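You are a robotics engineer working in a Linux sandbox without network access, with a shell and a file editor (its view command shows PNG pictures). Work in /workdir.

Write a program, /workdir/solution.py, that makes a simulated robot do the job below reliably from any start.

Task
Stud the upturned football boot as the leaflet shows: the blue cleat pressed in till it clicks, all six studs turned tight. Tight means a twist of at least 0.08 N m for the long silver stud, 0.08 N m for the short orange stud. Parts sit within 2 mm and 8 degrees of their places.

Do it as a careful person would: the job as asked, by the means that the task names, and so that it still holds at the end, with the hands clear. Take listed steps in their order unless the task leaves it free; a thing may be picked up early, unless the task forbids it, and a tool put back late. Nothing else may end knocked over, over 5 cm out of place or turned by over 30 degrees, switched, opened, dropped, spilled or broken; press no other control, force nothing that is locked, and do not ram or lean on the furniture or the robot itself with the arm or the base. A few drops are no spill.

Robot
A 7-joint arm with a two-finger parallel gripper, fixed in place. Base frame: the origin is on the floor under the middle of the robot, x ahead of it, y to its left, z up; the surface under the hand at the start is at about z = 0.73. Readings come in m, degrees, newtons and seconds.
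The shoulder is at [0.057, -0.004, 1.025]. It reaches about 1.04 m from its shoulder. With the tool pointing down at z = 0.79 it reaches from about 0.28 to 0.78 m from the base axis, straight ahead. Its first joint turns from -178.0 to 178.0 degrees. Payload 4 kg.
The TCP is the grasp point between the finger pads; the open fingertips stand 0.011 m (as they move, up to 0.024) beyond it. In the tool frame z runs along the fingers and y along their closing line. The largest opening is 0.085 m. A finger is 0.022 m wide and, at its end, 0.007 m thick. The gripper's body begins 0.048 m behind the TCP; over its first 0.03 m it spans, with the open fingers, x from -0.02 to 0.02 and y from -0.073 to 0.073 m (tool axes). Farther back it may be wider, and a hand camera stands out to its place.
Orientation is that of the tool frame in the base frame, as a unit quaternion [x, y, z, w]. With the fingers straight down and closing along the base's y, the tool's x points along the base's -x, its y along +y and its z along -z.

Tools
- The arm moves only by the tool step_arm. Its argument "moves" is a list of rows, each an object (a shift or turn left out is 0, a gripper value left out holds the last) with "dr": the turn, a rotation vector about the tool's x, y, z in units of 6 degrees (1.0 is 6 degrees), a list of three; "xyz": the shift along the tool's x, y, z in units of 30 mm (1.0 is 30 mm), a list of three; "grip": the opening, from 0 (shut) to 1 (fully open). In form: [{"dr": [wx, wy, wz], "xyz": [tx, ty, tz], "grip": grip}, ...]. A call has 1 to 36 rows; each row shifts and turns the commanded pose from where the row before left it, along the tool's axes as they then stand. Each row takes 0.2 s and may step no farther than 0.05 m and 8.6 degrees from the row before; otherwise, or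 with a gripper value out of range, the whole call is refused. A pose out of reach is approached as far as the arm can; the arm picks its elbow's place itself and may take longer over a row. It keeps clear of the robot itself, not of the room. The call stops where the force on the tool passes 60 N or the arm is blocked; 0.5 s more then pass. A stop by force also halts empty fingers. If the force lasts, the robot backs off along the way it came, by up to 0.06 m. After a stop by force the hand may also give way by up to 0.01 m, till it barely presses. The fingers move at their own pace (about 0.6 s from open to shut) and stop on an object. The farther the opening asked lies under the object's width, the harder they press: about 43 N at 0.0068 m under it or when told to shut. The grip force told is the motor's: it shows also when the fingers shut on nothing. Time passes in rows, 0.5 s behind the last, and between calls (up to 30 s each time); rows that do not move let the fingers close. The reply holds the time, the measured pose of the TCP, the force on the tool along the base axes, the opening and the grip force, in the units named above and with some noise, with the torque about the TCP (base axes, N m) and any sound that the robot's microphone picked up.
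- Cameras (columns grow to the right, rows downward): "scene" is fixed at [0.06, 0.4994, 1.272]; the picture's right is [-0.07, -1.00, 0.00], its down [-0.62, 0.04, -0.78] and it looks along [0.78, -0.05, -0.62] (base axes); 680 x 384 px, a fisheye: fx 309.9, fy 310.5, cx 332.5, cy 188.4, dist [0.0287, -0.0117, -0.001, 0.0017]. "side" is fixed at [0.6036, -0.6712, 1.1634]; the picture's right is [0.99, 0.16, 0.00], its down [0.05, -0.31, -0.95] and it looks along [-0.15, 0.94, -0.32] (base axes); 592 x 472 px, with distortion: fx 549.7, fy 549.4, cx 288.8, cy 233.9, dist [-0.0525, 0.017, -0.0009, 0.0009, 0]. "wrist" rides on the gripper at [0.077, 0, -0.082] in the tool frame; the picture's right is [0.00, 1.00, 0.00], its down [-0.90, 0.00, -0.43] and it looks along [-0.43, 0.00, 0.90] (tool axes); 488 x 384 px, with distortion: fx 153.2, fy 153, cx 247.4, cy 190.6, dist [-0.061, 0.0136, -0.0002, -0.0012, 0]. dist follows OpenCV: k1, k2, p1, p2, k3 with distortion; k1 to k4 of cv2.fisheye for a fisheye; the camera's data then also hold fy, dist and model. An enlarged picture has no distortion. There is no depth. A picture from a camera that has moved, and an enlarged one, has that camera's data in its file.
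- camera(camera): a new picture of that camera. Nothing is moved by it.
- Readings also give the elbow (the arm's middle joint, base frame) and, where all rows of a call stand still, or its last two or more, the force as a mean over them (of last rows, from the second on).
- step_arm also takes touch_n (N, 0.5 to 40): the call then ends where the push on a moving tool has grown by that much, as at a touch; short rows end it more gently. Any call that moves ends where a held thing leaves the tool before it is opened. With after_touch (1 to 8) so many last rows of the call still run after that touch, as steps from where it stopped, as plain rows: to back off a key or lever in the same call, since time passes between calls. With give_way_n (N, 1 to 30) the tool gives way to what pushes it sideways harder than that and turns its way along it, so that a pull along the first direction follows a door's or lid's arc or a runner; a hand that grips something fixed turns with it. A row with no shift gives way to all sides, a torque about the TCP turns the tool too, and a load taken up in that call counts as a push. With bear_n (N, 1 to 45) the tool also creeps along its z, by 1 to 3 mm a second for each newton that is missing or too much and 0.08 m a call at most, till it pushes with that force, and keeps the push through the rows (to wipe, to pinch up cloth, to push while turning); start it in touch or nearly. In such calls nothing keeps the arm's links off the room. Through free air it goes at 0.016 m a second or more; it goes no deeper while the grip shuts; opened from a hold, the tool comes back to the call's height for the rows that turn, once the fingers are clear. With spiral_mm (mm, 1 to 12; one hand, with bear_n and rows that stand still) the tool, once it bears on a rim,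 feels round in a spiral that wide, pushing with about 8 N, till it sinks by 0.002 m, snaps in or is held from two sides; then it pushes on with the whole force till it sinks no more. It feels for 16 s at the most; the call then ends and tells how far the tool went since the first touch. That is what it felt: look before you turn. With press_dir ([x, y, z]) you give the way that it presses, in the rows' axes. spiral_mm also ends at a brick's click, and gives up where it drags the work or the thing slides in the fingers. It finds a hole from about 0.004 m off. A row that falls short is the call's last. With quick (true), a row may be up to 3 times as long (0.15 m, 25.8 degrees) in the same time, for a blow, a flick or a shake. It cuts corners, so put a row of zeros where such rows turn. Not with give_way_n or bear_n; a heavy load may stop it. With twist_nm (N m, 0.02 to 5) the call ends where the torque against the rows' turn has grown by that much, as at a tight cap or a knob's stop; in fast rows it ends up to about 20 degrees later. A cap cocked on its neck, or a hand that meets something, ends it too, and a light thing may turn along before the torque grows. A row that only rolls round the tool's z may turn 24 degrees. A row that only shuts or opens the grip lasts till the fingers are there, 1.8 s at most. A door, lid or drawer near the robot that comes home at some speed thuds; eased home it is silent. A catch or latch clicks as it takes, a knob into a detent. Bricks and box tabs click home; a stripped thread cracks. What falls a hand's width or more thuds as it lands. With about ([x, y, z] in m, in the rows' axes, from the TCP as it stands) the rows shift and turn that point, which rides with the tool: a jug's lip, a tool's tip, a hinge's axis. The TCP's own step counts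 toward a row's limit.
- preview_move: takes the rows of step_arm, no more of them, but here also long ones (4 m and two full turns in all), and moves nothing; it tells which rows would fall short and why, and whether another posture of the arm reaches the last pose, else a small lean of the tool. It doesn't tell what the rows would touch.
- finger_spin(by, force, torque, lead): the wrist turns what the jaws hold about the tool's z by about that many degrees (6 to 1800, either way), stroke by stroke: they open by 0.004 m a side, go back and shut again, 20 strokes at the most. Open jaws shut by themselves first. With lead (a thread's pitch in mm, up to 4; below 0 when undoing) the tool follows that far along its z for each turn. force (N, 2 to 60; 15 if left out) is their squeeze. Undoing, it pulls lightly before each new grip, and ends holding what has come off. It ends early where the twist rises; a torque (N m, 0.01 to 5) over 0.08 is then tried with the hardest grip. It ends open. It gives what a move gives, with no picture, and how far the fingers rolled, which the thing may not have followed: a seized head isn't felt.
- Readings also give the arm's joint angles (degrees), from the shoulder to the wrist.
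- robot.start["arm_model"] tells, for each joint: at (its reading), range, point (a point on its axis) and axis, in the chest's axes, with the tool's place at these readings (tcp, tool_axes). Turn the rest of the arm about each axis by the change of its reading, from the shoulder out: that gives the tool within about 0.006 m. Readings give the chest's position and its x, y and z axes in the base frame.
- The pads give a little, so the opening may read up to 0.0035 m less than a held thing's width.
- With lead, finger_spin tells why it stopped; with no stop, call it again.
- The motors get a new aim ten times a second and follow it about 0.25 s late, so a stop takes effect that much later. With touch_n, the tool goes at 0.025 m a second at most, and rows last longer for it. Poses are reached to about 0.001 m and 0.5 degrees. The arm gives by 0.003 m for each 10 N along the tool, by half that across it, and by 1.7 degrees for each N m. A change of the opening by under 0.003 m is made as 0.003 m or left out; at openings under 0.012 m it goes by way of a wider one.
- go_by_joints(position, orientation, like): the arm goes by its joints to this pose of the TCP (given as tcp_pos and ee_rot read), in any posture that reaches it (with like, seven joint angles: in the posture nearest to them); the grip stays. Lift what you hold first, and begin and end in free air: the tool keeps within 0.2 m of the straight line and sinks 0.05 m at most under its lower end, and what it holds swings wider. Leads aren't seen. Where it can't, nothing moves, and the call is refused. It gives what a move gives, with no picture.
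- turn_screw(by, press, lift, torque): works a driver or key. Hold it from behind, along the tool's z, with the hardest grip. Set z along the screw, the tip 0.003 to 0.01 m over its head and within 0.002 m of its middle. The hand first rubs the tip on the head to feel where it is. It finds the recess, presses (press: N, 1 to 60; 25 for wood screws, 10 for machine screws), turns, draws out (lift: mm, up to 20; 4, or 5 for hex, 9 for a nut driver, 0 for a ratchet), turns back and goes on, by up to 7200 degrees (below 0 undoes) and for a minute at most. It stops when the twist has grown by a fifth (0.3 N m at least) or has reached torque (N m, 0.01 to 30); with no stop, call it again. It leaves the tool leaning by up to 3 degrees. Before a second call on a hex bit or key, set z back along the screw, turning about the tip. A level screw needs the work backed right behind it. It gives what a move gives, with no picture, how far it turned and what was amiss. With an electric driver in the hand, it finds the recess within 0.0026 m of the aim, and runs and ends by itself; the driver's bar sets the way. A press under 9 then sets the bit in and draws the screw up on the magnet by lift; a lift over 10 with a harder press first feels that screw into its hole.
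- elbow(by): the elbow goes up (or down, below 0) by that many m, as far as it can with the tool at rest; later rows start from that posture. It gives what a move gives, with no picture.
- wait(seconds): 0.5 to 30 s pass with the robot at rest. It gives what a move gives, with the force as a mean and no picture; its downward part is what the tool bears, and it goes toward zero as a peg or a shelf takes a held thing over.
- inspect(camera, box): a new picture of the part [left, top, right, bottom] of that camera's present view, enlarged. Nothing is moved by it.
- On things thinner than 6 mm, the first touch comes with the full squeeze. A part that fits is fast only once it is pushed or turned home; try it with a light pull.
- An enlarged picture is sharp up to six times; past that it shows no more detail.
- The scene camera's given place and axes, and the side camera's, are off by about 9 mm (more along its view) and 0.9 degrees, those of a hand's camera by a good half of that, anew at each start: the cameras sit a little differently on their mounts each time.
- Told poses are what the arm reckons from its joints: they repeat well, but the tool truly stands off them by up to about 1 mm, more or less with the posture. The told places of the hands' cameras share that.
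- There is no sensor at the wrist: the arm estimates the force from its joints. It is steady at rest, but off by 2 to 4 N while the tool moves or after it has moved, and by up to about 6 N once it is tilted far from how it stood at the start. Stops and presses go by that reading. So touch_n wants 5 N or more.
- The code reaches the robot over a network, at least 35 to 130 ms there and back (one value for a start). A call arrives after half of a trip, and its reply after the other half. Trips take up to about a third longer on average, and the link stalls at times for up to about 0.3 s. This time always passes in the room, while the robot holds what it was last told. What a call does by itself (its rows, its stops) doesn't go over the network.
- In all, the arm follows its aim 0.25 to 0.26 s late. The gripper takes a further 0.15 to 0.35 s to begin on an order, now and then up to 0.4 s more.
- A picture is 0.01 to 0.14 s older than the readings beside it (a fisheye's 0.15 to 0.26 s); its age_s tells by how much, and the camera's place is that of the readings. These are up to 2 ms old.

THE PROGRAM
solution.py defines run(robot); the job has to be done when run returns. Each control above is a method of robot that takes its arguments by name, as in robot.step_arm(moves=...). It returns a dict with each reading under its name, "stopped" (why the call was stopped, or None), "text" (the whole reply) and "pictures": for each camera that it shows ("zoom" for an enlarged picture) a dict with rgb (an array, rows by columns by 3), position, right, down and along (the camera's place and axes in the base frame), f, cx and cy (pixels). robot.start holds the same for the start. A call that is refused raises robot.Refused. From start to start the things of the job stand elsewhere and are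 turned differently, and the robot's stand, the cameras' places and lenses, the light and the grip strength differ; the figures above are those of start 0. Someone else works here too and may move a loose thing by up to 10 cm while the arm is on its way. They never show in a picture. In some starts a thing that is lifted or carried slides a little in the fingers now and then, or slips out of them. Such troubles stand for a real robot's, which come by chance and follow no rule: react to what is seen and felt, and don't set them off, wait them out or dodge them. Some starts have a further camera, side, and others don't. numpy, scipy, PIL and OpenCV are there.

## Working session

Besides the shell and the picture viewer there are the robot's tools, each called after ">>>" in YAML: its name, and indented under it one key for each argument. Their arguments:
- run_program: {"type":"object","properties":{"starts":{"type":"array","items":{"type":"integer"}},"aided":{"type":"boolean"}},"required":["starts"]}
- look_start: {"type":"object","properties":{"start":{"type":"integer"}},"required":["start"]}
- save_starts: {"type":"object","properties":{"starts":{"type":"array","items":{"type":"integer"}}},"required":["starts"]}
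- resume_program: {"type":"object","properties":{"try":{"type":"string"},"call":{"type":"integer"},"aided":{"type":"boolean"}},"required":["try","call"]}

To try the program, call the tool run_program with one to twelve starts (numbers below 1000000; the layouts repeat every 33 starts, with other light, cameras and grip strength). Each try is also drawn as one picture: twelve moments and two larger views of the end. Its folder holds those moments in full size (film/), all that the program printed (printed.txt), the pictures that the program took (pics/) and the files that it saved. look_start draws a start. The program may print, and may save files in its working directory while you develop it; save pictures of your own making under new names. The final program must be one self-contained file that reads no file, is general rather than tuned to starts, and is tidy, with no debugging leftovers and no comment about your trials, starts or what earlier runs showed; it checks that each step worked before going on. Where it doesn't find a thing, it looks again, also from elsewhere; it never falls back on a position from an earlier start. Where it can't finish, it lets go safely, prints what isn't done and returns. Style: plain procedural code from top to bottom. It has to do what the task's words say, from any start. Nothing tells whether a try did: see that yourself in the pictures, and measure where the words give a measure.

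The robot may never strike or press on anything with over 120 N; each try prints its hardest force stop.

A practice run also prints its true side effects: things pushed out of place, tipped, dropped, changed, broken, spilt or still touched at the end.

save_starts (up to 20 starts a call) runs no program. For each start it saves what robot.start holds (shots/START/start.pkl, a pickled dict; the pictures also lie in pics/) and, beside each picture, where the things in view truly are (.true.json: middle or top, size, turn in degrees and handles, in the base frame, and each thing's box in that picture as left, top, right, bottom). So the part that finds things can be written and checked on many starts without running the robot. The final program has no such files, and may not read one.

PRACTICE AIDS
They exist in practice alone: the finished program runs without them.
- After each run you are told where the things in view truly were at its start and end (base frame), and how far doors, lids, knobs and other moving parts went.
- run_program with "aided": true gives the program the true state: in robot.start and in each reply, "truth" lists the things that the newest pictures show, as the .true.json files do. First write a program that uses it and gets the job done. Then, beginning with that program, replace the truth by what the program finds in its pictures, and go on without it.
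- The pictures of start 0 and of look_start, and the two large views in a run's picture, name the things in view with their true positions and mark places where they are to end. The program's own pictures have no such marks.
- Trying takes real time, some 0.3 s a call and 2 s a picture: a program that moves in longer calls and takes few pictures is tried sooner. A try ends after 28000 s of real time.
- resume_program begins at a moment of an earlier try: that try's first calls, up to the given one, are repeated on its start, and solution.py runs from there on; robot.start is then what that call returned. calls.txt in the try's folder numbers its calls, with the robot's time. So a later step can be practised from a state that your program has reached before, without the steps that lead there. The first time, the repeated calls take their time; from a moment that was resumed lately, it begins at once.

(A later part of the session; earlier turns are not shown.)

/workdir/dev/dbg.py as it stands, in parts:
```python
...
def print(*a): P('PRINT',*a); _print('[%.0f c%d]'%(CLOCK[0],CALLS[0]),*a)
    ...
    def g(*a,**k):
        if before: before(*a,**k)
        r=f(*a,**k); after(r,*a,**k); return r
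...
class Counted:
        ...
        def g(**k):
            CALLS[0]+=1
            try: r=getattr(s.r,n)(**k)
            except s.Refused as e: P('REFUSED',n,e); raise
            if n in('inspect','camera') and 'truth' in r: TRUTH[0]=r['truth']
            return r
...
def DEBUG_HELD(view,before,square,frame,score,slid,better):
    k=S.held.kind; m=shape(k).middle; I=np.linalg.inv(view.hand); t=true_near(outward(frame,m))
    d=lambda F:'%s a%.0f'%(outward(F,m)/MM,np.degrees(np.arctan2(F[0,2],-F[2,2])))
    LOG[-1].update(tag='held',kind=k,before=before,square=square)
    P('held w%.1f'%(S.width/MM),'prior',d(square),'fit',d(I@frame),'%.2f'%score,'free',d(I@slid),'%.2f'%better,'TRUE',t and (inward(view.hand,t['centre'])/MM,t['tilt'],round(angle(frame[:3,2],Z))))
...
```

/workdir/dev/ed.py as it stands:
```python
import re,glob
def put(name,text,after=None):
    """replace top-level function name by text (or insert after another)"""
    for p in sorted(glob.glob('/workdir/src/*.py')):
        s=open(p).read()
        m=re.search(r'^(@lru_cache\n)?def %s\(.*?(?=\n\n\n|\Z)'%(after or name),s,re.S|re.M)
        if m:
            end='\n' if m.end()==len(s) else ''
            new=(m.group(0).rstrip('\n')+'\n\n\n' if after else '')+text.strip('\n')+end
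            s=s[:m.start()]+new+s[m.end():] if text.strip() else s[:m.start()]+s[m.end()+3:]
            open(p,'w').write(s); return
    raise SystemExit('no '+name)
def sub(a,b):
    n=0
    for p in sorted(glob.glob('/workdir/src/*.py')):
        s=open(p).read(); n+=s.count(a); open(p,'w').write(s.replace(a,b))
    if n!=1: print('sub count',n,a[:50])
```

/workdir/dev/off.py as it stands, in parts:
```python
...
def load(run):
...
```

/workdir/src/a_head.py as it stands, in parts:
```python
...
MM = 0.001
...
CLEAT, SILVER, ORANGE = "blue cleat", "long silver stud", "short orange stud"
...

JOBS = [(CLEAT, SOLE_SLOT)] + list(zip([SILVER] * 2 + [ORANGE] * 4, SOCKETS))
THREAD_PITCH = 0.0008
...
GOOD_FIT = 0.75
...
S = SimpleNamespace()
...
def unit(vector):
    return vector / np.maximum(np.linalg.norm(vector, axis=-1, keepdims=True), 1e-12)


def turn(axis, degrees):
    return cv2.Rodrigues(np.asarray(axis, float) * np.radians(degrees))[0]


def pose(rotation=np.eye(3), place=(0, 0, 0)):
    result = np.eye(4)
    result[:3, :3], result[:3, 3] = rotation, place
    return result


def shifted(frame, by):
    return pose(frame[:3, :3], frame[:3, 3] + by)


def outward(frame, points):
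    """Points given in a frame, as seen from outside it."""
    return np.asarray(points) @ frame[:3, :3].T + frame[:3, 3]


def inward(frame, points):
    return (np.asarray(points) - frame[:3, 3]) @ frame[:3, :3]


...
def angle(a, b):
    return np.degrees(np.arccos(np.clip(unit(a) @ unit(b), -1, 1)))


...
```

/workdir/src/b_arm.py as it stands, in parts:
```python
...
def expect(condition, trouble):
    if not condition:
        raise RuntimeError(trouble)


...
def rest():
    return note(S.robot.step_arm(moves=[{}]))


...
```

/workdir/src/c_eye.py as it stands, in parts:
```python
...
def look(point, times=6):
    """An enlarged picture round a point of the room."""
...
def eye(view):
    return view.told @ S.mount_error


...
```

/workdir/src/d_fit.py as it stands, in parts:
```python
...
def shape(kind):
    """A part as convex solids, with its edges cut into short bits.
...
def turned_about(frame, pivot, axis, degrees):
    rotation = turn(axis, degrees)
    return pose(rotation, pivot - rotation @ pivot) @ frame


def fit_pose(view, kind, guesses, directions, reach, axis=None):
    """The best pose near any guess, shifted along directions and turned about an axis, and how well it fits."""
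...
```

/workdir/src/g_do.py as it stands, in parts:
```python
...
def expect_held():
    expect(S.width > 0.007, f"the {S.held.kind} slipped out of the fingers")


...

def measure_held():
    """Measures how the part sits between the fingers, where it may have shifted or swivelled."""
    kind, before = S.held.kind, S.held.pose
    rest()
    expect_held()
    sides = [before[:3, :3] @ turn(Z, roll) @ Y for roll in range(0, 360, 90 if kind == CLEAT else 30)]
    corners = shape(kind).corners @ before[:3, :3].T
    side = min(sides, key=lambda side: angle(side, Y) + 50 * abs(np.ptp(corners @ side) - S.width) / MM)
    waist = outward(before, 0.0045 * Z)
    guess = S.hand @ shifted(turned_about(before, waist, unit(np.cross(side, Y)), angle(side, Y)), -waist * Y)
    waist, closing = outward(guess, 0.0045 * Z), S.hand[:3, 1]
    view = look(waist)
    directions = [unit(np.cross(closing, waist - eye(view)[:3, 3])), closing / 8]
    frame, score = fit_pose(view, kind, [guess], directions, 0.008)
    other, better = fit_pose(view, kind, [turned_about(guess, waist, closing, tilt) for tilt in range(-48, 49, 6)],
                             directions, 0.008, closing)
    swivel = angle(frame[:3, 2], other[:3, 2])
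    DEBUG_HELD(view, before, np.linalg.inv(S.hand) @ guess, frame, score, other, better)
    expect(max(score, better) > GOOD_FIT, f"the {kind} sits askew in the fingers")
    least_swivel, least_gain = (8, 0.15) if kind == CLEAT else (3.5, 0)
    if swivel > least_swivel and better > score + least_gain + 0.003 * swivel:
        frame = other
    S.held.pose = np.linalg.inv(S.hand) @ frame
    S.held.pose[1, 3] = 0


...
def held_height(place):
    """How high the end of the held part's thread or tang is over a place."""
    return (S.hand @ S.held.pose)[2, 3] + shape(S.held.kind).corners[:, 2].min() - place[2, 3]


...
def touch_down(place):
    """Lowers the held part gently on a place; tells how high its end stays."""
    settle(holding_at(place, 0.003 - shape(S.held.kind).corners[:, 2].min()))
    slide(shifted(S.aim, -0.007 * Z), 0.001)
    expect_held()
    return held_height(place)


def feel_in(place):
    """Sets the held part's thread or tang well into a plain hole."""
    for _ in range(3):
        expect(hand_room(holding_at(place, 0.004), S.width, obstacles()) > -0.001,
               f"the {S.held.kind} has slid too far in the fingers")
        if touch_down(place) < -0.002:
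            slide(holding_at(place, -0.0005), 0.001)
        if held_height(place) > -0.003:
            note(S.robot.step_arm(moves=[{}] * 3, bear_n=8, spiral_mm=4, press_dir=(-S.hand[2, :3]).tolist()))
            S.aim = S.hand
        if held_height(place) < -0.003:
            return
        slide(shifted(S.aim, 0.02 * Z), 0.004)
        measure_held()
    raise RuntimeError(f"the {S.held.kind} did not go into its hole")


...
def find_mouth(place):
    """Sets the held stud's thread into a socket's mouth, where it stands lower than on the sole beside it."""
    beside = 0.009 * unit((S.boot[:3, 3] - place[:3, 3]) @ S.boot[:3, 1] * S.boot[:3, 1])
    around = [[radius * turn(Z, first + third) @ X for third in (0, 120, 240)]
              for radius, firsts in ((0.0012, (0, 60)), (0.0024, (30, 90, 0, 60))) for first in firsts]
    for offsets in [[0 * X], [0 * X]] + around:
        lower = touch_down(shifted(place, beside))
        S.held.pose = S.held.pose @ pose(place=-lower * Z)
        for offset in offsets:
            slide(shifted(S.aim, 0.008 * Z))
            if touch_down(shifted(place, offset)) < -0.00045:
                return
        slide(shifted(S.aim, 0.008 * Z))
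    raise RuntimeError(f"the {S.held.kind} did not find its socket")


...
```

```bash
cd /workdir && cat > /tmp/e.py <<'E'
exec(open('/workdir/dev/ed.py').read())
put('measure_held','''
def fit_held(view, guess, tilts):
    """The best pose of the held part near a guess, and its fit. A clear shift is taken to be a slide downward."""
    waist, closing = outward(guess, WAIST), view.hand[:3, 1]
    across, down = unit(np.cross(closing, waist - eye(view)[:3, 3])), unit(closing[2] * closing - Z)
    guesses = [turned_about(guess, waist, closing, tilt) for tilt in tilts]
    for way in (across, down):
        frame, score = fit_pose(view, S.held.kind, guesses, [way, closing / 8], 0.008, closing if len(tilts) > 1 else None)
        if (outward(frame, WAIST) - waist) @ across * (across @ down) < 0.0004:
            break
    return frame, score


def measure_held():
    """Measures how the part sits between the fingers, where it may have shifted or swivelled."""
    kind, before = S.held.kind, S.held.pose
    rest()
    expect_held()
    sides = [before[:3, :3] @ turn(Z, roll) @ Y for roll in range(0, 360, 90 if kind == CLEAT else 30)]
    corners = shape(kind).corners @ before[:3, :3].T
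    side = min(sides, key=lambda side: angle(side, Y) + 50 * abs(np.ptp(corners @ side) - S.width) / MM)
    waist = outward(before, WAIST)
    guess = S.hand @ shifted(turned_about(before, waist, unit(np.cross(side, Y)), angle(side, Y)), -waist * Y)
    view = look(outward(guess, WAIST))
    frame, score = fit_held(view, guess, [0])
    other, better = fit_held(view, guess, range(-36, 37, 6))
    swivel = angle(frame[:3, 2], other[:3, 2])
    DEBUG_HELD(view, before, np.linalg.inv(S.hand) @ guess, frame, score, other, better)
    expect(max(score, better) > GOOD_FIT, f"the {kind} sits askew in the fingers")
    least_swivel, least_gain = (8, 0.25) if kind == CLEAT else (3.5, 0)
    if swivel > least_swivel and better > score + least_gain + 0.003 * swivel:
        frame = other
    S.held.pose = np.linalg.inv(S.hand) @ frame
    S.held.pose[1, 3] = 0
''')
sub('''JOBS = [(CLEAT''','''WAIST = 0.0045 * Z              # where the fingers hold a part
JOBS = [(CLEAT''')
sub('''        if held_height(place) < -0.003:
            return
''','''        if held_height(place) < -0.002:
            return
''')
sub('''        lower = touch_down(shifted(place, beside))
        S.held.pose = S.held.pose @ pose(place=-lower * Z)
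        for offset in offsets:
''','''        lower = touch_down(shifted(place, beside))
        S.held.pose = S.held.pose @ pose(place=-lower * Z)
        for offset in offsets if lower > -0.002 else []:
''')
E
python3 /tmp/e.py; cat > dev/h9.py <<'E'
__name__='x'
exec(open('/workdir/dev/f1.py').read())
for run in sys.argv[1:]:
  for v in load(run):
    if getattr(v,'tag','')!='held': continue
    guess=v.hand@v.square; m=shape(v.kind).middle; S.held=SimpleNamespace(kind=v.kind)
    T=min(v.truth,key=lambda t:np.linalg.norm(t['centre']-outward(guess,m))); true=inward(v.hand,T['centre'])/MM; pri=outward(v.square,m)/MM
    if np.linalg.norm((true-pri)[[0,2]])<2.2 and T['tilt'] in (0,1,2,90): continue
    I=np.linalg.inv(v.hand); d=lambda F:'%s a%.0f'%((outward(F,m)/MM-true)[[0,2]].round(1),np.degrees(np.arctan2(F[0,2],-F[2,2])))
    f,s=fit_held(v,guess,[0]); g,b=fit_held(v,guess,range(-36,37,6))
    print(run[9:],v.id,v.kind[:6],'prior',d(v.square),'| nom',d(I@f),'%.2f'%s,'| free',d(I@g),'%.2f'%b,'| tilt',T['tilt'],round(angle(g[:3,2],Z)))
E
export OMP_NUM_THREADS=1; python3 dev/h9.py 018_start1 019_start1 023_start14 022_start14 024_start36 > /tmp/o1 & python3 dev/h9.py 024_start{50,41,42,43,44,45,46,48,57,35} >/tmp/o2; wait; cat /tmp/o1 /tmp/o2
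```

```text
50 46 blue c prior [-0.8 -1.4] a22 | nom [-0.5 -1.2] a22 1.23 | free [-0.3 -1.2] a20 1.35 | tilt 24 4
50 47 blue c prior [-0.6 -0.6] a22 | nom [-1.1 -0.9] a22 1.14 | free [-0.8 -0.8] a19 1.30 | tilt 22 4
50 48 blue c prior [-1.4 -0.9] a22 | nom [-1.4 -0.9] a22 1.16 | free [-1.2 -0.8] a19 1.29 | tilt 22 4
50 62 blue c prior [ 0.5 -3.8] a-0 | nom [ 0.5 -0.4] a-0 1.05 | free [ 0.1 -1.3] a18 1.27 | tilt 0 18
50 64 blue c prior [ 0.8 -2.3] a24 | nom [ 0.7 -2.4] a24 1.21 | free [ 0.8 -2.3] a21 1.29 | tilt 21 1
50 65 blue c prior [ 1.  -2.6] a24 | nom [ 0.9 -2.7] a24 1.14 | free [ 1.2 -2.6] a19 1.32 | tilt 20 2
50 66 blue c prior [ 0.9 -1.8] a24 | nom [ 0.4 -2.2] a24 1.09 | free [ 0.8 -2. ] a20 1.33 | tilt 19 1
50 80 blue c prior [ 0.1 -2.3] a-0 | nom [0.1 0.5] a-0 1.08 | free [-0.3  0.8] a7 1.17 | tilt 0 7
50 82 blue c prior [ 0.2 -2. ] a23 | nom [-0.3 -2.4] a23 1.24 | free [-0.1 -2.3] a19 1.31 | tilt 24 3
50 83 blue c prior [-0.1 -2. ] a23 | nom [-0. -2.] a23 1.30 | free [ 0.2 -1.8] a18 1.45 | tilt 22 4
50 84 blue c prior [ 0.  -1.9] a23 | nom [-0.4 -2.2] a23 1.23 | free [-0.2 -2.1] a19 1.39 | tilt 23 4
50 123 long s prior [-0.5 -2.2] a0 | nom [-0.5 -0.1] a0 1.18 | free [-0.5 -0.1] a0 1.18 | tilt 0 0
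50 157 short  prior [0.1 3.5] a90 | nom [-3.   3.5] a90 0.93 | free [-3.5  3.4] a94 1.05 | tilt 2 4
50 169 short  prior [0.1 1.5] a82 | nom [-1.1  1.7] a82 0.82 | free [-1.4  1.6] a84 0.89 | tilt 4 2
43 123 short  prior [0.6 3.4] a90 | nom [-2.3  3.4] a90 1.12 | free [-2.2  3.3] a90 1.13 | tilt 1 0Traceback (most recent call last):
  File "/workdir/dev/h9.py", line 10, in <module>
    f,s=fit_held(v,guess,[0]); g,b=fit_held(v,guess,range(-36,37,6))
        ~~~~~~~~^^^^^^^^^^^^^
  File "/workdir/src/g_do.py", line 80, in fit_held
    frame, score = fit_pose(view, S.held.kind, guesses, [way, closing / 8], 0.008, closing if len(tilts) > 1 else None)
                   ~~~~~~~~^^^^^^^^^^^^^^^^^^^^^^^^^^^^^^^^^^^^^^^^^^^^^^^^^^^^^^^^^^^^^^^^^^^^^^^^^^^^^^^^^^^^^^^^^^^^
  File "/workdir/src/d_fit.py", line 157, in fit_pose
    fits = [best(guess) for guess in guesses]
            ~~~~^^^^^^^
  File "/workdir/src/d_fit.py", line 150, in best
    scores = edge_match(view, field, kind, frame, shifts)
  File "/workdir/src/d_fit.py", line 99, in edge_match
    points, spans = visible_edges(view, kind, frame)
                    ~~~~~~~~~~~~~^^^^^^^^^^^^^^^^^^^
  File "/workdir/src/d_fit.py", line 80, in visible_edges
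    shown = ~hidden(fingers(view), outward(frame, points), camera) & ~is_sunk(outward(frame, points))
                                                                      ~~~~~~~^^^^^^^^^^^^^^^^^^^^^^^^
  File "/workdir/src/d_fit.py", line 69, in is_sunk
    return gaps(points, S.boxes[1:5]) < -0.0005
           ~~~~^^^^^^^^^^^^^^^^^^^^^^
  File "/workdir/src/b_arm.py", line 92, in gaps
    for frame, half, rounding in boxes:
        ^^^^^^^^^^^^^^^^^^^^^
ValueError: not enough values to unpack (expected 3, got 2)
```

```bash
cd /workdir; wc -l src/*.py; cat src/a_head.py src/b_arm.py src/c_eye.py
```

```text
  116 src/a_head.py
  292 src/b_arm.py
  217 src/c_eye.py
  163 src/d_fit.py
  106 src/e_find.py
  233 src/f_plan.py
  431 src/g_do.py
 1558 total
"""Studs an upturned football boot: the cleat, then the heel studs, then the forefoot studs.

The parts lie loose on the bench. Each is first stood up in the wooden rack, then taken from above
and fitted. Only the hand's camera is used; its mount is measured on the holes of rack and sole.
Lengths are in m and angles in degrees. A pose is a 4 x 4 matrix in the base frame; a pose of the
hand has its origin midway between the ends of the nearly shut fingers.
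"""
from functools import lru_cache
from heapq import heappop, heappush
from itertools import product
from types import SimpleNamespace

import cv2
import numpy as np
from scipy.optimize import least_squares
from scipy.spatial import ConvexHull
from scipy.spatial.transform import Rotation

MM = 0.001
X, Y, Z = np.eye(3)
BENCH_Z = 0.73
FULL_OPENING = 0.085
FINGER_END = 0.0243
LEAFLET_LEAN = 29

# The rack's frame: on its top, x towards the slot, y towards the boot.
RACK_HEIGHT = 0.016
RACK_HOLES = np.array([[-0.138 + 0.046 * k, 0, 0] for k in range(6)])
RACK_SLOT = np.array([0.138, 0, 0])
RACK_HOLE_RADIUS = 0.0031

# The boot's frame: on the sole, x towards the toe. The first two sockets are the heel's.
SOLE_HEIGHT = 0.133
SOCKETS = np.array([[-92.7, 21.5, 0], [-92.7, -21.5, 0], [26.65, 29.9, 0], [26.65, -28.1, 0],
                    [92.9, 20.4, 0], [92.9, -26.6, 0]]) * MM
SOLE_SLOT = np.array([58.4, -0.9, 0]) * MM
SOCKET_RADIUS = 0.0049          # with its brass rim

CLEAT, SILVER, ORANGE = "blue cleat", "long silver stud", "short orange stud"
DOMES = {SILVER: [(7.7, 8.6), (6.6, 14.3), (5.3, 17.8), (4, 19)], ORANGE: [(7.6, 8.6), (6.35, 11.35), (4.1, 14)]}

# The ways in which a part can rest: tilt of its axis, roll about it, and the turn after which it looks the same.
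RESTS = {CLEAT: [(90, 90, 360), (90, 0, 360), (180, 0, 180), (0, 0, 180)],
         SILVER: [(90, 90, 360), (104, 90, 360), (180, 0, 60), (44, 90, 360), (0, 0, 60)],
         ORANGE: [(90, 90, 360), (122, 90, 360), (180, 0, 60), (44, 90, 360), (0, 0, 60)]}

WAIST = 0.0045 * Z              # where the fingers hold a part
JOBS = [(CLEAT, SOLE_SLOT)] + list(zip([SILVER] * 2 + [ORANGE] * 4, SOCKETS))
THREAD_PITCH = 0.0008
THREAD_TURN = (1500, 2900)      # the least and the most that a stud takes from the mouth of its socket to its seat
LIGHT_GRIP = 0.0135             # with this grip, a twist of about 0.2 N m makes a stud's corners pry the fingers open
RISE = 0.035                    # how far over a part the hand's short way down to it begins
RAKE_OPENING = 0.004
GOOD_FIT = 0.75
ATTEMPTS = 8

S = SimpleNamespace()


# ---------------------------------------------------------------- poses

def unit(vector):
    return vector / np.maximum(np.linalg.norm(vector, axis=-1, keepdims=True), 1e-12)


def turn(axis, degrees):
    return cv2.Rodrigues(np.asarray(axis, float) * np.radians(degrees))[0]


def pose(rotation=np.eye(3), place=(0, 0, 0)):
    result = np.eye(4)
    result[:3, :3], result[:3, 3] = rotation, place
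    return result


def shifted(frame, by):
    return pose(frame[:3, :3], frame[:3, 3] + by)


def outward(frame, points):
    """Points given in a frame, as seen from outside it."""
    return np.asarray(points) @ frame[:3, :3].T + frame[:3, 3]


def inward(frame, points):
    return (np.asarray(points) - frame[:3, 3]) @ frame[:3, :3]


def bearing(vector):
    return np.degrees(np.arctan2(vector[1], vector[0]))


def wrapped(degrees, period=360):
    return (degrees + period / 2) % period - period / 2


def angle(a, b):
    return np.degrees(np.arccos(np.clip(unit(a) @ unit(b), -1, 1)))


def turn_between(a, b):
    """The rotation vector from pose a to pose b, in the axes of a."""
    return Rotation.from_matrix(a[:3, :3].T @ b[:3, :3]).as_rotvec(degrees=True)


def blend(a, b, share):
    return pose(a[:3, :3] @ turn(turn_between(a, b), share), a[:3, 3] + share * (b[:3, 3] - a[:3, 3]))


def pointing(heading, pitch=0):
    """Fingers down, the camera's side towards heading; pitch swings the fingertips that way."""
    return turn(Z, heading) @ np.diag([1.0, -1, -1]) @ turn(Y, pitch)


def heading_of(hand):
    return bearing(np.cross(Z, hand[:3, 1]))

# ---------------------------------------------------------------- kinematics

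def forward(joints):
    """The hand's pose and each joint's point and axis."""
    frame, points, axes = S.arm.chest, [], []
    for point, axis, change in zip(S.arm.points, S.arm.axes, joints - S.arm.at):
        points.append(outward(frame, point))
        axes.append(frame[:3, :3] @ axis)
        rotation = turn(axis, change)
        frame = frame @ pose(rotation, point - rotation @ point)
    return frame @ S.arm.hand, np.array(points), np.array(axes)


def solve_joints(goal, joints):
    """Joint angles for a pose, from a first guess, with the elbow kept up; None if out of reach."""
    stiffness = np.array([0.01, 0.01, 1, 0.01, 0.06, 0.01, 0.01])
    eased = np.array([0, 0, 1, 0, 1, 0, 0])
    for step in range(30):
        hand, points, axes = forward(joints)
        miss = np.r_[goal[:3, 3] - hand[:3, 3], 0.3 * hand[:3, :3] @ np.radians(turn_between(hand, goal))]
        if step > 12 and np.linalg.norm(miss) < 0.0003:
            return joints
        jacobian = np.c_[np.cross(axes, hand[:3, 3] - points), 0.3 * axes].T * np.pi / 180
        give = jacobian.T / stiffness[:, None]
        relax = -0.4 * eased * joints * (step < 12)
        change = relax + give @ np.linalg.solve(jacobian @ give + 1e-7 * np.eye(6), miss - jacobian @ relax)
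        joints = np.clip(joints + change * min(1, 25 / (np.abs(change).max() + 1e-9)), *S.arm.limits)
    return None


def is_sound(joints):
    """Whether a posture has the elbow up, play in the wrist and the arm's links off the room."""
    return joints is not None and (np.abs(joints[2::2]) < [55, 125, 166]).all() and arm_room(joints) > 0


def posture(goal):
    """A sound posture for a pose, or None."""
    wrist = goal[:3, 3] - S.arm.hand_length * goal[:3, 2] - S.arm.shoulder
    if np.hypot(*wrist[:2]) < 0.16 or np.linalg.norm(wrist) > 0.735:
        return None
    roll = wrapped(heading_of(goal) - bearing(wrist))
    found = [solve_joints(goal, np.array([bearing(wrist), 40, 0, 90, 0, bend, roll])) for bend in (50, -40)]
    return min(filter(is_sound, found), key=lambda joints: abs(joints[4]) + 0.7 * abs(joints[6]), default=None)


# ---------------------------------------------------------------- room

def block(frame, xs, ys, zs, rounding=0):
    """A box given by its spans in a frame, in mm: its own frame, its half sizes and the radius of its upright edges."""
    spans = np.array([xs, ys, zs]) * MM
    return frame @ pose(place=spans.mean(1)), np.ptp(spans, axis=1) / 2, rounding * MM


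def robot_stand():
    return [block(pose(), (-160, 175), (-160, 235), (0, 745)), block(pose(), (-125, -35), (115, 205), (700, 1600))]


def supports():
    """Boxes on whose tops a part can lie, the bench first."""
    return [block(S.rack, (-660, 800), (-61, 280), (-76, -16)),
            block(S.rack, (-162, 162), (-17.5, 17.5), (-30, 0)),
            block(S.boot, (-135, 135), (-55, 55), (-150, -123)),                    # the plate under the boot
            block(S.boot, (-134, 50), (-40, 40), (-50, 0), 38),                     # heel
            block(S.boot, (-20, 134), (-51, 50), (-50, 0), 49)]                     # forefoot


def furniture():
    """Boxes round the bench and all that stands on and near it."""
    if S.leaflet is None:
        leaflet = [block(S.rack, (-650, -130), (-60, 265), (-20, 260))]
    else:
        leaflet = [block(S.leaflet, (-430, 3), (-4, 8), (-3, 310)),                 # sheet
                   block(S.leaflet, (-430, -70), (0, 170), (0, 310)),               # brace
                   block(S.leaflet @ pose(turn(X, LEAFLET_LEAN)), (-430, 2), (0, 195), (-20, 2))]
    return supports() + robot_stand() + leaflet + [
        block(S.boot, (-132, 75), (-33, 33), (-90, -50), 33),                       # collar and laces
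        block(S.boot, (-110, -40), (-30, 30), (-123, -90), 30),                     # post
        block(S.boot, (-40, -22), (-46, 53), (-123, 5)),                            # strap
        block(S.rack, (-900, 900), (265, 400), (-60, 900)),                         # wall
        block(S.rack, (258, 322), (5, 150), (-30, 12)),                             # block of heel tips
        block(S.rack, (345, 600), (5, 265), (-30, 160)),                            # shoes on their stand
        block(S.rack, (-1200, -650), (-90, 280), (-700, 1200))]                     # shelves


def gaps(points, boxes):
    """Each point's distance from the nearest box; below 0 inside one."""
    def beyond(a, b):
        return np.sqrt(np.maximum(a, 0) ** 2 + np.maximum(b, 0) ** 2) + np.minimum(np.maximum(a, b), 0)

    points, nearest = np.transpose(points), 1.0
    for frame, half, rounding in boxes:
        x, y, z = np.abs(frame[:3, :3].T @ (points - frame[:3, 3:])) - half[:, None]
        nearest = np.minimum(nearest, beyond(beyond(x + rounding, y + rounding) - rounding, z))
    return nearest


def lattice(xs, ys, zs, pitch):
    """Points that fill a box given in mm."""
    ticks = [np.linspace(a, b, int(np.ceil((b - a) / pitch)) + 1) for a, b in (xs, ys, zs)]
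    return np.array(list(product(*ticks))) * MM


def hand_shape(opening):
    """Points on the hand at an opening, and the room that each wants round it."""
    key = round(opening / MM)
    if key not in S.hand_shapes:
        y = key / 2
        end = np.sqrt(57.5 ** 2 - (y - 5.5) ** 2) - 57.4
        finger = [(lattice((-11, 11), (y, y + 7), (end - 18, 0), 4), 0.5),
                  (lattice((-7, 7), (y + 7, y + 12), (end - 20, end - 4), 5), 0.5),
                  (lattice((-11, 11), (y, y + 14), (end - 39, end - 18), 8), 1.5),
                  (lattice((-19, 19), (y, y + 15), (end - 58, end - 39), 12), 2),
                  (lattice((-14, 14), (y + 15, y + 31), (end - 58, end - 44), 12), 2),
                  (lattice((-20, 20), (0, 24 + 0.6 * y), (-125, -58), 14), 2.5),
                  (lattice((-9, 9), (30, 50 + 0.55 * y), (-80, -63), 14), 2),
                  (lattice((-14, 14), (30, 61 + 0.3 * y), (-112, -80), 14), 2.5)]
        ring = np.array([turn(Z, a) @ X for a in range(0, 360, 20)])
        pieces = finger + [(points * [1, -1, 1], room) for points, room in finger] + [
            (np.vstack([(ring * (39 if z > -160 else 46) + z * Z) * MM for z in range(-118, -300, -18)]), 4),
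            (lattice((-56, -30), (-17, 17), (-145, -100), 15), 4),                  # box opposite the camera
            (lattice((66, 103), (-15, 15), (-138, -98), 15), 5),                    # camera
            (lattice((40, 66), (-8, 8), (-150, -120), 15), 5),                      # its bracket
            (lattice((40, 80), (-46, 46), (-192, -162), 16), 4)]                    # housing on the wrist
        S.hand_shapes[key] = (np.vstack([points for points, _ in pieces]),
                              np.concatenate([np.full(len(points), room * MM) for points, room in pieces]))
    return S.hand_shapes[key]


def hand_room(hand, opening, boxes):
    points, wanted = hand_shape(opening)
    return (gaps(outward(hand, points), boxes) - wanted).min()


def arm_room(joints):
    points = forward(joints)[1]
    spine = np.vstack([np.linspace(points[a], points[b], 8) for a, b in ((1, 3), (3, 5), (5, 6))])
    return gaps(spine, S.boxes).min() - 0.062


def box_round(part):
    return pose(part.pose[:3, :3], middle(part)), np.ptp(shape(part.kind).corners, axis=0) / 2, 0.002


def obstacles(but=None):
    """The furniture and all parts on the bench or the boot, but for one."""
    return S.boxes + [box_round(part) for part in S.parts + S.fitted if part is not but]


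# ---------------------------------------------------------------- moving

def expect(condition, trouble):
    if not condition:
        raise RuntimeError(trouble)


def note(reply):
    """Takes the readings over from a reply."""
    S.hand = pose(Rotation.from_quat(reply["ee_rot"]).as_matrix(), reply["tcp_pos"]) @ pose(place=FINGER_END * Z)
    S.joints, S.width, S.squeeze = np.array(reply["joint angles"]), reply["width"], reply["finger_force"]
    heard = reply["text"].partition("heard:")[2].split("\n")[0]
    S.clicked = S.clicked or "snap" in heard or "click" in heard
    if reply["stopped"] or np.linalg.norm(S.hand[:3, 3] - S.aim[:3, 3]) > 0.02:
        S.aim = S.hand
    return reply


def rest():
    return note(S.robot.step_arm(moves=[{}]))


def grip(opening):
    return note(S.robot.step_arm(moves=[{"grip": float(opening / FULL_OPENING)}]))


def follow(way, **options):
    """Moves the hand through some poses, a row to each. Rows count to 0.1 mm and 0.01 degrees."""
    tool, rows = S.aim @ pose(place=-FINGER_END * Z), []
    for hand in way:
        shift, rotation = inward(tool, outward(hand, -FINGER_END * Z)).round(4), turn_between(tool, hand).round(2)
        rows.append({"xyz": (shift / 0.03).tolist(), "dr": (rotation / 6).tolist()})
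        tool = tool @ pose(turn(rotation, 1), shift)
    reply = S.robot.step_arm(moves=rows, **options)
    S.aim = tool @ pose(place=FINGER_END * Z)
    return note(reply)


def slide(goal, stride=0.015, **options):
    """Moves the hand along a straight line."""
    count = int(np.clip(np.ceil(max(np.linalg.norm(goal[:3, 3] - S.aim[:3, 3]) / stride,
                                    np.linalg.norm(turn_between(S.aim, goal)) / 8)), 1, 36))
    return follow([blend(S.aim, goal, (k + 1) / count) for k in range(count)], **options)


def settle(goal, within=0.0004):
    """Slides to a pose in free air and takes out what the arm misses it by, as long as that helps."""
    slide(goal, 0.008)
    corrected = 0
    for _ in range(5):
        miss = goal[:3, 3] - S.hand[:3, 3]
        corrected += 0.7 * miss
        if np.linalg.norm(miss * [1, 1, 0.5]) < within or np.linalg.norm(corrected) > 0.004:
            break
        S.aim = shifted(S.aim, -0.7 * miss)
        slide(goal)


def swing(goal, first, last):
    """Swings from one posture to another, in legs so short that the tool neither sags nor strays far."""
    tool = np.array([outward(forward(joints)[0], -FINGER_END * Z) for joints in np.linspace(first, last, 9)])
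    line, reply = np.linspace(tool[0], tool[-1], 9), None
    if tool[:, 2].min() > line[:, 2].min() - 0.025 and np.linalg.norm(tool - line, axis=1).max() < 0.1:
        try:
            reply = S.robot.go_by_joints(position=outward(goal, -FINGER_END * Z).tolist(), like=last.tolist(),
                                         orientation=Rotation.from_matrix(goal[:3, :3]).as_quat().tolist())
            S.aim = goal
            note(reply)
        except S.robot.Refused:
            reply = slide(goal) if swing_length(first, last) < 0.1 else None
    if reply is None:
        halfway = (first + last) / 2
        swing(forward(halfway)[0], first, halfway)
        swing(goal, halfway, last)
    else:
        expect(not reply["stopped"], f"the arm was stopped on its way: {reply['stopped']}")


def swing_length(first, last):
    """About how far the hand's outermost point goes between two postures."""
    return np.linalg.norm(np.radians(last - first) * [0.8, 0.8, 0.6, 0.6, 0.35, 0.35, 0.12], axis=-1)


def swing_is_clear(first, last, boxes):
    """Whether the way between two postures is free, and keeps a carried part over the bench."""
    ends = [forward(joints)[0] for joints in (first, last)]
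    front = min(0, *(inward(S.rack, end[:3, 3])[1] for end in ends)) - 0.02
    least = np.minimum([hand_room(end, S.width, boxes) for end in ends], 0.002) - 0.001
    share, room, length = 0, 0.008, swing_length(first, last) + 1e-6
    while (share := share + np.clip(room, 0.008, 0.05) / length) < 1:
        joints = first + share * (last - first)
        hand = forward(joints)[0]
        room = hand_room(hand, S.width, boxes)
        if room < min(0.008, *(least + 0.05 * length * np.array([share, 1 - share]))) or arm_room(joints) < 0:
            return False
        if S.held is not None:
            place = outward(hand, middle(S.held))
            if gaps([place], boxes)[0] < 0.017 or inward(S.rack, place)[1] < front:
                return False
    return True


def stops_between(goal, last, boxes):
    """Free poses, with their postures, at several heights over the way from the hand to a pose."""
    stops = []
    for share, level, v in product(np.linspace(0, 1, 5), (0.05, 0.08, 0.12, 0.175, 0.24, 0.32), (None, -0.015, 0.03, 0.08)):
        guess, place = S.joints + share * (last - S.joints), inward(S.rack, blend(S.aim, goal, share)[:3, 3])
        stop = pose(forward(guess)[0][:3, :3], outward(S.rack, [place[0], v or place[1], level - RACK_HEIGHT]))
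        if hand_room(stop, S.width, boxes) > 0.01:
            stops.append((stop, solve_joints(stop, guess)))
    return [stop for stop in stops if stop[1] is not None]


def route(goal):
    """A short, low and free way to a pose, or None. Each leg holds a pose, the posture before and the one there."""
    last, boxes = posture(goal), obstacles()
    if last is None or hand_room(goal, S.width, boxes) < 0:
        return None
    if swing_is_clear(S.joints, last, boxes):
        return [(goal, S.joints, last)]
    poses, postures = map(np.array, zip((S.aim, S.joints), *stops_between(goal, last, boxes), (goal, last)))
    _, v, height = inward(S.rack, poses[:, :3, 3]).T
    costs = swing_length(postures[:, None], postures) + 0.1 + (height + 6 * np.maximum(0.03 - v, 0)) * (S.held is not None)
    np.fill_diagonal(costs, 0)
    queue, reached = [(0, 0, [0, 0])], set()
    while queue:
        _, cost, way = heappop(queue)
        if way[-1] in reached or not swing_is_clear(*postures[way[-2:]], boxes):
            continue
        if way[-1] == len(poses) - 1:
            return [(poses[b], postures[a], postures[b]) for a, b in zip(way[1:], way[2:])]
        reached.add(way[-1])
        for stop, more in enumerate(costs[way[-1]]):
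            heappush(queue, (cost + more + 1.5 * costs[stop, -1], cost + more, way + [stop]))
    return None


def travel(goal):
    """Goes to a pose round the obstacles; tells whether there was a way."""
    way = route(goal)
    for leg in way or []:
        swing(*leg)
    return way is not None

# ---------------------------------------------------------------- pictures

def told_frame(picture):
    axes = np.array([picture["right"], picture["down"], picture["along"]]).T
    return pose(Rotation.from_matrix(axes).as_matrix(), picture["position"])


def enlarge(pixel, times):
    """An enlarged picture of the hand camera's view round a pixel."""
    size = np.array(S.lens["rgb"].shape[1::-1])
    half = size / times / 2
    pixel = np.clip(pixel, half, size - half)
    picture = S.robot.inspect(camera="wrist", box=np.r_[pixel - half, pixel + half].tolist())["pictures"]["zoom"]
    return SimpleNamespace(rgb=np.asarray(picture["rgb"], np.float32), told=told_frame(picture), f=picture["f"],
                           centre=np.array([picture["cx"], picture["cy"]]) - 0.5, hand=S.hand, width=S.width)


def look(point, times=6):
    """An enlarged picture round a point of the room."""
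    lens = S.lens
    matrix = np.array([[lens["f"], 0, lens["cx"]], [0, lens.get("fy", lens["f"]), lens["cy"]], [0, 0, 1]])
    ray = inward(S.hand @ S.mount @ S.mount_error, point)
    pixel = cv2.projectPoints(ray[None], np.zeros(3), np.zeros(3), matrix, np.array(lens.get("dist", np.zeros(5))))[0]
    return enlarge(pixel.ravel(), times)


def eye(view):
    return view.told @ S.mount_error


def project(view, points):
    rays = inward(eye(view), points)
    return rays[..., :2] / np.maximum(rays[..., 2:], 0.01) * view.f * S.focal_error + view.centre


def on_level(view, pixels, z):
    """Where the rays through pixels meet the level z."""
    flat = (np.asarray(pixels) - view.centre) / (view.f * S.focal_error)
    camera = eye(view)
    rays = np.concatenate([flat, np.ones_like(flat[..., :1])], -1) @ camera[:3, :3].T
    return camera[:3, 3] + rays * (z - camera[2, 3]) / np.minimum(rays[..., 2:], -0.05)


def sample(image, pixels, border=cv2.BORDER_REPLICATE):
    return cv2.remap(image, np.clip(pixels, -9999, 9999).astype(np.float32), None, cv2.INTER_LINEAR, borderMode=border)


def in_picture(view, pixels, rim=3):
    return np.all((pixels > rim) & (pixels < np.array(view.rgb.shape[1::-1]) - 1 - rim), axis=-1)


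def viewpoint(point, heading, pitch, distance, above=0):
    """The hand's pose that has a point at a distance from the camera, by an angle above its axis."""
    camera = pose(pointing(heading, pitch)) @ S.mount @ S.mount_error
    return pose(pointing(heading, pitch), point - outward(camera, distance * turn(X, above) @ Z))


# ---------------------------------------------------------------- rack, boot and the camera's mount

def dark_spots(view, middle, reach, radius, pitch):
    """Middles of the round dark holes in a level square round a point, the clearest first."""
    rim = int(round(1.55 * radius / pitch))
    ticks = np.arange(-int(reach / pitch) - rim, int(reach / pitch) + rim + 1) * pitch
    places = middle + ticks[None, :, None] * X + ticks[:, None, None] * Y
    pixels = project(view, places)
    flat = sample(np.ascontiguousarray(view.rgb[..., 2]), pixels)
    disc = np.clip(np.hypot(*np.mgrid[-rim:rim + 1, -rim:rim + 1]) - radius / pitch + 0.5, 0, 1).astype(np.float32)
    likeness = cv2.matchTemplate(flat, disc, cv2.TM_CCOEFF_NORMED)
    inside, around = (cv2.matchTemplate(flat, mask / mask.sum(), cv2.TM_CCORR) for mask in (1 - disc, disc))
    seen = cv2.erode(in_picture(view, pixels).astype(np.uint8), np.ones_like(disc, np.uint8))[rim:-rim, rim:-rim]
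    peaks = ((likeness == cv2.dilate(likeness, np.ones_like(disc, np.uint8))) & (likeness > 0.76)
             & (inside < 0.75 * around) & (around > 30) & (seen > 0))
    spots = []
    for row, column in sorted(np.argwhere(peaks[1:-1, 1:-1]) + 1, key=lambda at: -likeness[tuple(at)]):
        lines = np.array([likeness[row, column - 1:column + 2], likeness[row - 1:row + 2, column]])
        offset = (lines[:, 2] - lines[:, 0]) / (2 * lines @ [-1, 2, -1] + 1e-9)
        spots.append(places[row + rim, column + rim] + np.r_[offset, 0] * pitch)
    return spots


def hole_near(view, place, radius, reach=0.004):
    spots = dark_spots(view, place, reach, radius, 0.0002)
    return spots[0] if spots else None


def match_holes(spots, pattern):
    """The level frame in which all holes of a pattern fall on spots, or None."""
    spots, best, least = np.reshape(spots, (-1, 3)), None, 0.0035
    span = pattern[-1] - pattern[0]
    scales = np.linalg.norm(spots[:, None] - spots, axis=2) / np.linalg.norm(span)
    for first, last in np.argwhere(np.abs(scales - 1) < 0.07):
        rotation = turn(Z, bearing(spots[last] - spots[first]) - bearing(span))
        holes = spots[first] + scales[first, last] * (pattern - pattern[0]) @ rotation.T
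        miss = np.linalg.norm(holes[:, None] - spots, axis=2).min(1)
        if np.sort(miss)[-1] < least:
            best, least = pose(rotation, holes.mean(0) - rotation @ pattern.mean(0)), np.sort(miss)[-1]
    return best


def find_boot():
    """Searches the bench from above, from several places if need be, for the six sockets of the sole."""
    slide(shifted(S.aim, max(0, BENCH_Z + 0.38 - S.aim[2, 3]) * Z), 0.03)
    first = np.clip(bearing(S.hand[:3, 3] - S.arm.shoulder), -30, 30)
    size = np.array(S.lens["rgb"].shape[1::-1])
    for heading, reach in ((first, 0.39), (0, 0.42), (-45, 0.40), (45, 0.40), (-20, 0.46), (20, 0.46)):
        goal = pose(pointing(heading, 30), S.arm.shoulder * (X + Y) + reach * turn(Z, heading) @ X + (BENCH_Z + 0.38) * Z)
        joints = posture(goal)
        if joints is None:
            continue
        swing(goal, S.joints, joints)
        spots = []
        for tile in product((0.5, 0.3, 0.7, 0.12, 0.88), (0.3, 0.5, 0.12)):
            view = enlarge(size * tile, 3.5)
            middle = on_level(view, size / 2, BENCH_Z + SOLE_HEIGHT)
            spots += dark_spots(view, middle, 0.3, SOCKET_RADIUS, 0.0008)[:40]
            boot = match_holes(spots, SOCKETS)
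            if boot is not None:
                return boot
    return None


def fit_mount(views, reach):
    """Fits the camera's mount and the places of rack and boot to the holes in the pictures.

    Tells how many holes of the rack and of the boot agree with the fit.
    """
    found = []
    for view, (index, (frame, holes, radius)) in product(views, enumerate(
            ((S.rack, RACK_HOLES, RACK_HOLE_RADIUS), (S.boot, SOCKETS, SOCKET_RADIUS)))):
        for hole in holes[in_picture(view, project(view, outward(frame, holes)))]:
            spot = hole_near(view, outward(frame, hole), radius, reach)
            if spot is not None:
                found.append((view, index, hole, project(view, spot), np.linalg.norm(spot - eye(view)[:3, 3]) / view.f))
    if not found:
        return 0, 0

    def misses(values):
        S.mount_error, S.focal_error = pose(turn(values[3:6], 1), values[:3] * MM), 1 + values[6] / 100
        S.rack, S.boot = frames = [pose(turn(Z, v[3]), v[:3] * MM) for v in (values[7:11], values[11:])]
        seen = [(project(view, outward(frames[index], hole)) - pixel) * scale / MM
                for view, index, hole, pixel, scale in found]
        expected = [(S.rack[2, 3] - BENCH_Z - RACK_HEIGHT) / 0.001,
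                    (S.boot[2, 3] - S.rack[2, 3] - SOLE_HEIGHT + RACK_HEIGHT) / 0.005]
        return np.concatenate(seen + [values[:7] / [20, 20, 20, 2, 2, 2, 1], expected])

    start = np.r_[S.mount_error[:3, 3] / MM, turn_between(pose(), S.mount_error), 100 * (S.focal_error - 1),
                  S.rack[:3, 3] / MM, bearing(S.rack[:3, 0]), S.boot[:3, 3] / MM, bearing(S.boot[:3, 0])]
    left = misses(least_squares(misses, start, loss="soft_l1", f_scale=0.5, max_nfev=60).x)
    agree = np.linalg.norm(left[:2 * len(found)].reshape(-1, 2), axis=1) < 1
    return np.bincount([entry[1] for entry in found], agree, 2)


def find_leaflet():
    """Finds the leaning leaflet by its pale rim; its frame is at the lower corner next to the boot."""
    view = look(outward(S.rack, [-0.23, 0.05, 0.02]), 2)
    paleness = np.log(cv2.GaussianBlur(view.rgb[..., 2], None, 1) + 12)
    along = np.arange(0.01, 0.26, 0.01)[:, None]
    inner, outer = (np.vstack([-along * X + gap * Z, along * Z - gap * X]) for gap in (0.003, -0.003))
    places = outward(S.rack, [-0.2, 0.03, 0.002 - RACK_HEIGHT] + spaced([X, Y], 0.12, 0.003))
    best, found = 0.55, S.leaflet
    for yaw in range(-12, 13):
        rotation = S.rack[:3, :3] @ turn(Z, yaw) @ turn(X, -LEAFLET_LEAN)
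        pixels = [project(view, places[:, None] + rim @ rotation.T) for rim in (inner, outer)]
        steps = np.tanh((sample(paleness, pixels[0]) - sample(paleness, pixels[1])) / 0.3) * in_picture(view, pixels[1])
        scores = np.sqrt(np.maximum(steps.reshape(len(places), 2, -1).mean(2), 0).prod(1))
        if scores.max() > best:
            best, found = scores.max(), pose(rotation, places[scores.argmax()])
    if S.leaflet is None or np.linalg.norm((found - S.leaflet)[:3, 3]) > 0.008:
        S.leaflet = found
    S.boxes = furniture()
    return best


def measure_bench():
    """Finds boot, rack and leaflet, and measures them and the camera's mount from several sides."""
    S.boot = find_boot()
    expect(S.boot is not None, "the boot was not found")
    S.rack = S.boot @ pose(place=[0, -0.158, RACK_HEIGHT - SOLE_HEIGHT])
    S.boxes, views = furniture(), []
    for x, y, heading, pitch, distance in ((0, 0.07, 90, 25, 0.38), (0, 0.06, 0, 20, 0.37), (-0.02, 0.05, -75, 5, 0.36),
                                           (-0.03, 0, -60, 0, 0.2), (0, 0, 20, 15, 0.19), (0.05, 0, 100, 40, 0.2)):
        aim = outward(S.rack, [x, y, 0])
        if not any(travel(viewpoint(aim, bearing(S.rack[:3, 0]) + heading + other, pitch, distance, 5))
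                   for other in (0, 25, -25, -70)):
            continue
        rest()
        if y > 0:
            views += [look(outward(frame, [along, 0, 0]), times) for frame, along, times in (
                (S.rack, -0.09, 5), (S.rack, 0.05, 5), (S.boot, -0.09, 5), (S.boot, 0.06, 4))]
        else:
            views.append(look(aim, 2.6))
        fit_mount(views, 0.016)
        if S.leaflet is None:
            find_leaflet()
    expect(min(fit_mount(views, 0.003)) >= 8, "the holes of the rack and the boot could not be measured")
    S.boxes = furniture()


def set_up(robot):
    start = robot.start
    model = start["arm_model"]
    vars(S).clear()
    S.robot, S.aim, S.held, S.hand_shapes, S.clicked = robot, pose(), None, {}, False
    S.parts, S.fitted, S.not_there = [], [], []
    note(start)
    S.lens = start["pictures"]["wrist"]
    S.mount, S.mount_error, S.focal_error = np.linalg.inv(S.hand) @ told_frame(S.lens), pose(), 1.0
    S.arm = SimpleNamespace(
        chest=pose(np.array(start["chest axes"]).T, start["chest position"]), at=np.array(model["at"]),
        points=np.array(model["point"]), axes=unit(np.array(model["axis"])),
        limits=(np.array(model["range"]) + [4, -4]).T,
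        hand=pose(np.array(model["tool_axes"]).T, model["tcp"]) @ pose(place=FINGER_END * Z))
    S.arm.shoulder = outward(S.arm.chest, S.arm.points[0] * (X + Y) + S.arm.points[1] * Z)
    S.arm.hand_length = np.linalg.norm(S.arm.hand[:3, 3] - S.arm.points[5])
    S.boxes, S.leaflet, S.leaflet_shifted, S.setbacks, S.chance = robot_stand(), None, False, 0, np.random.default_rng(0)
```

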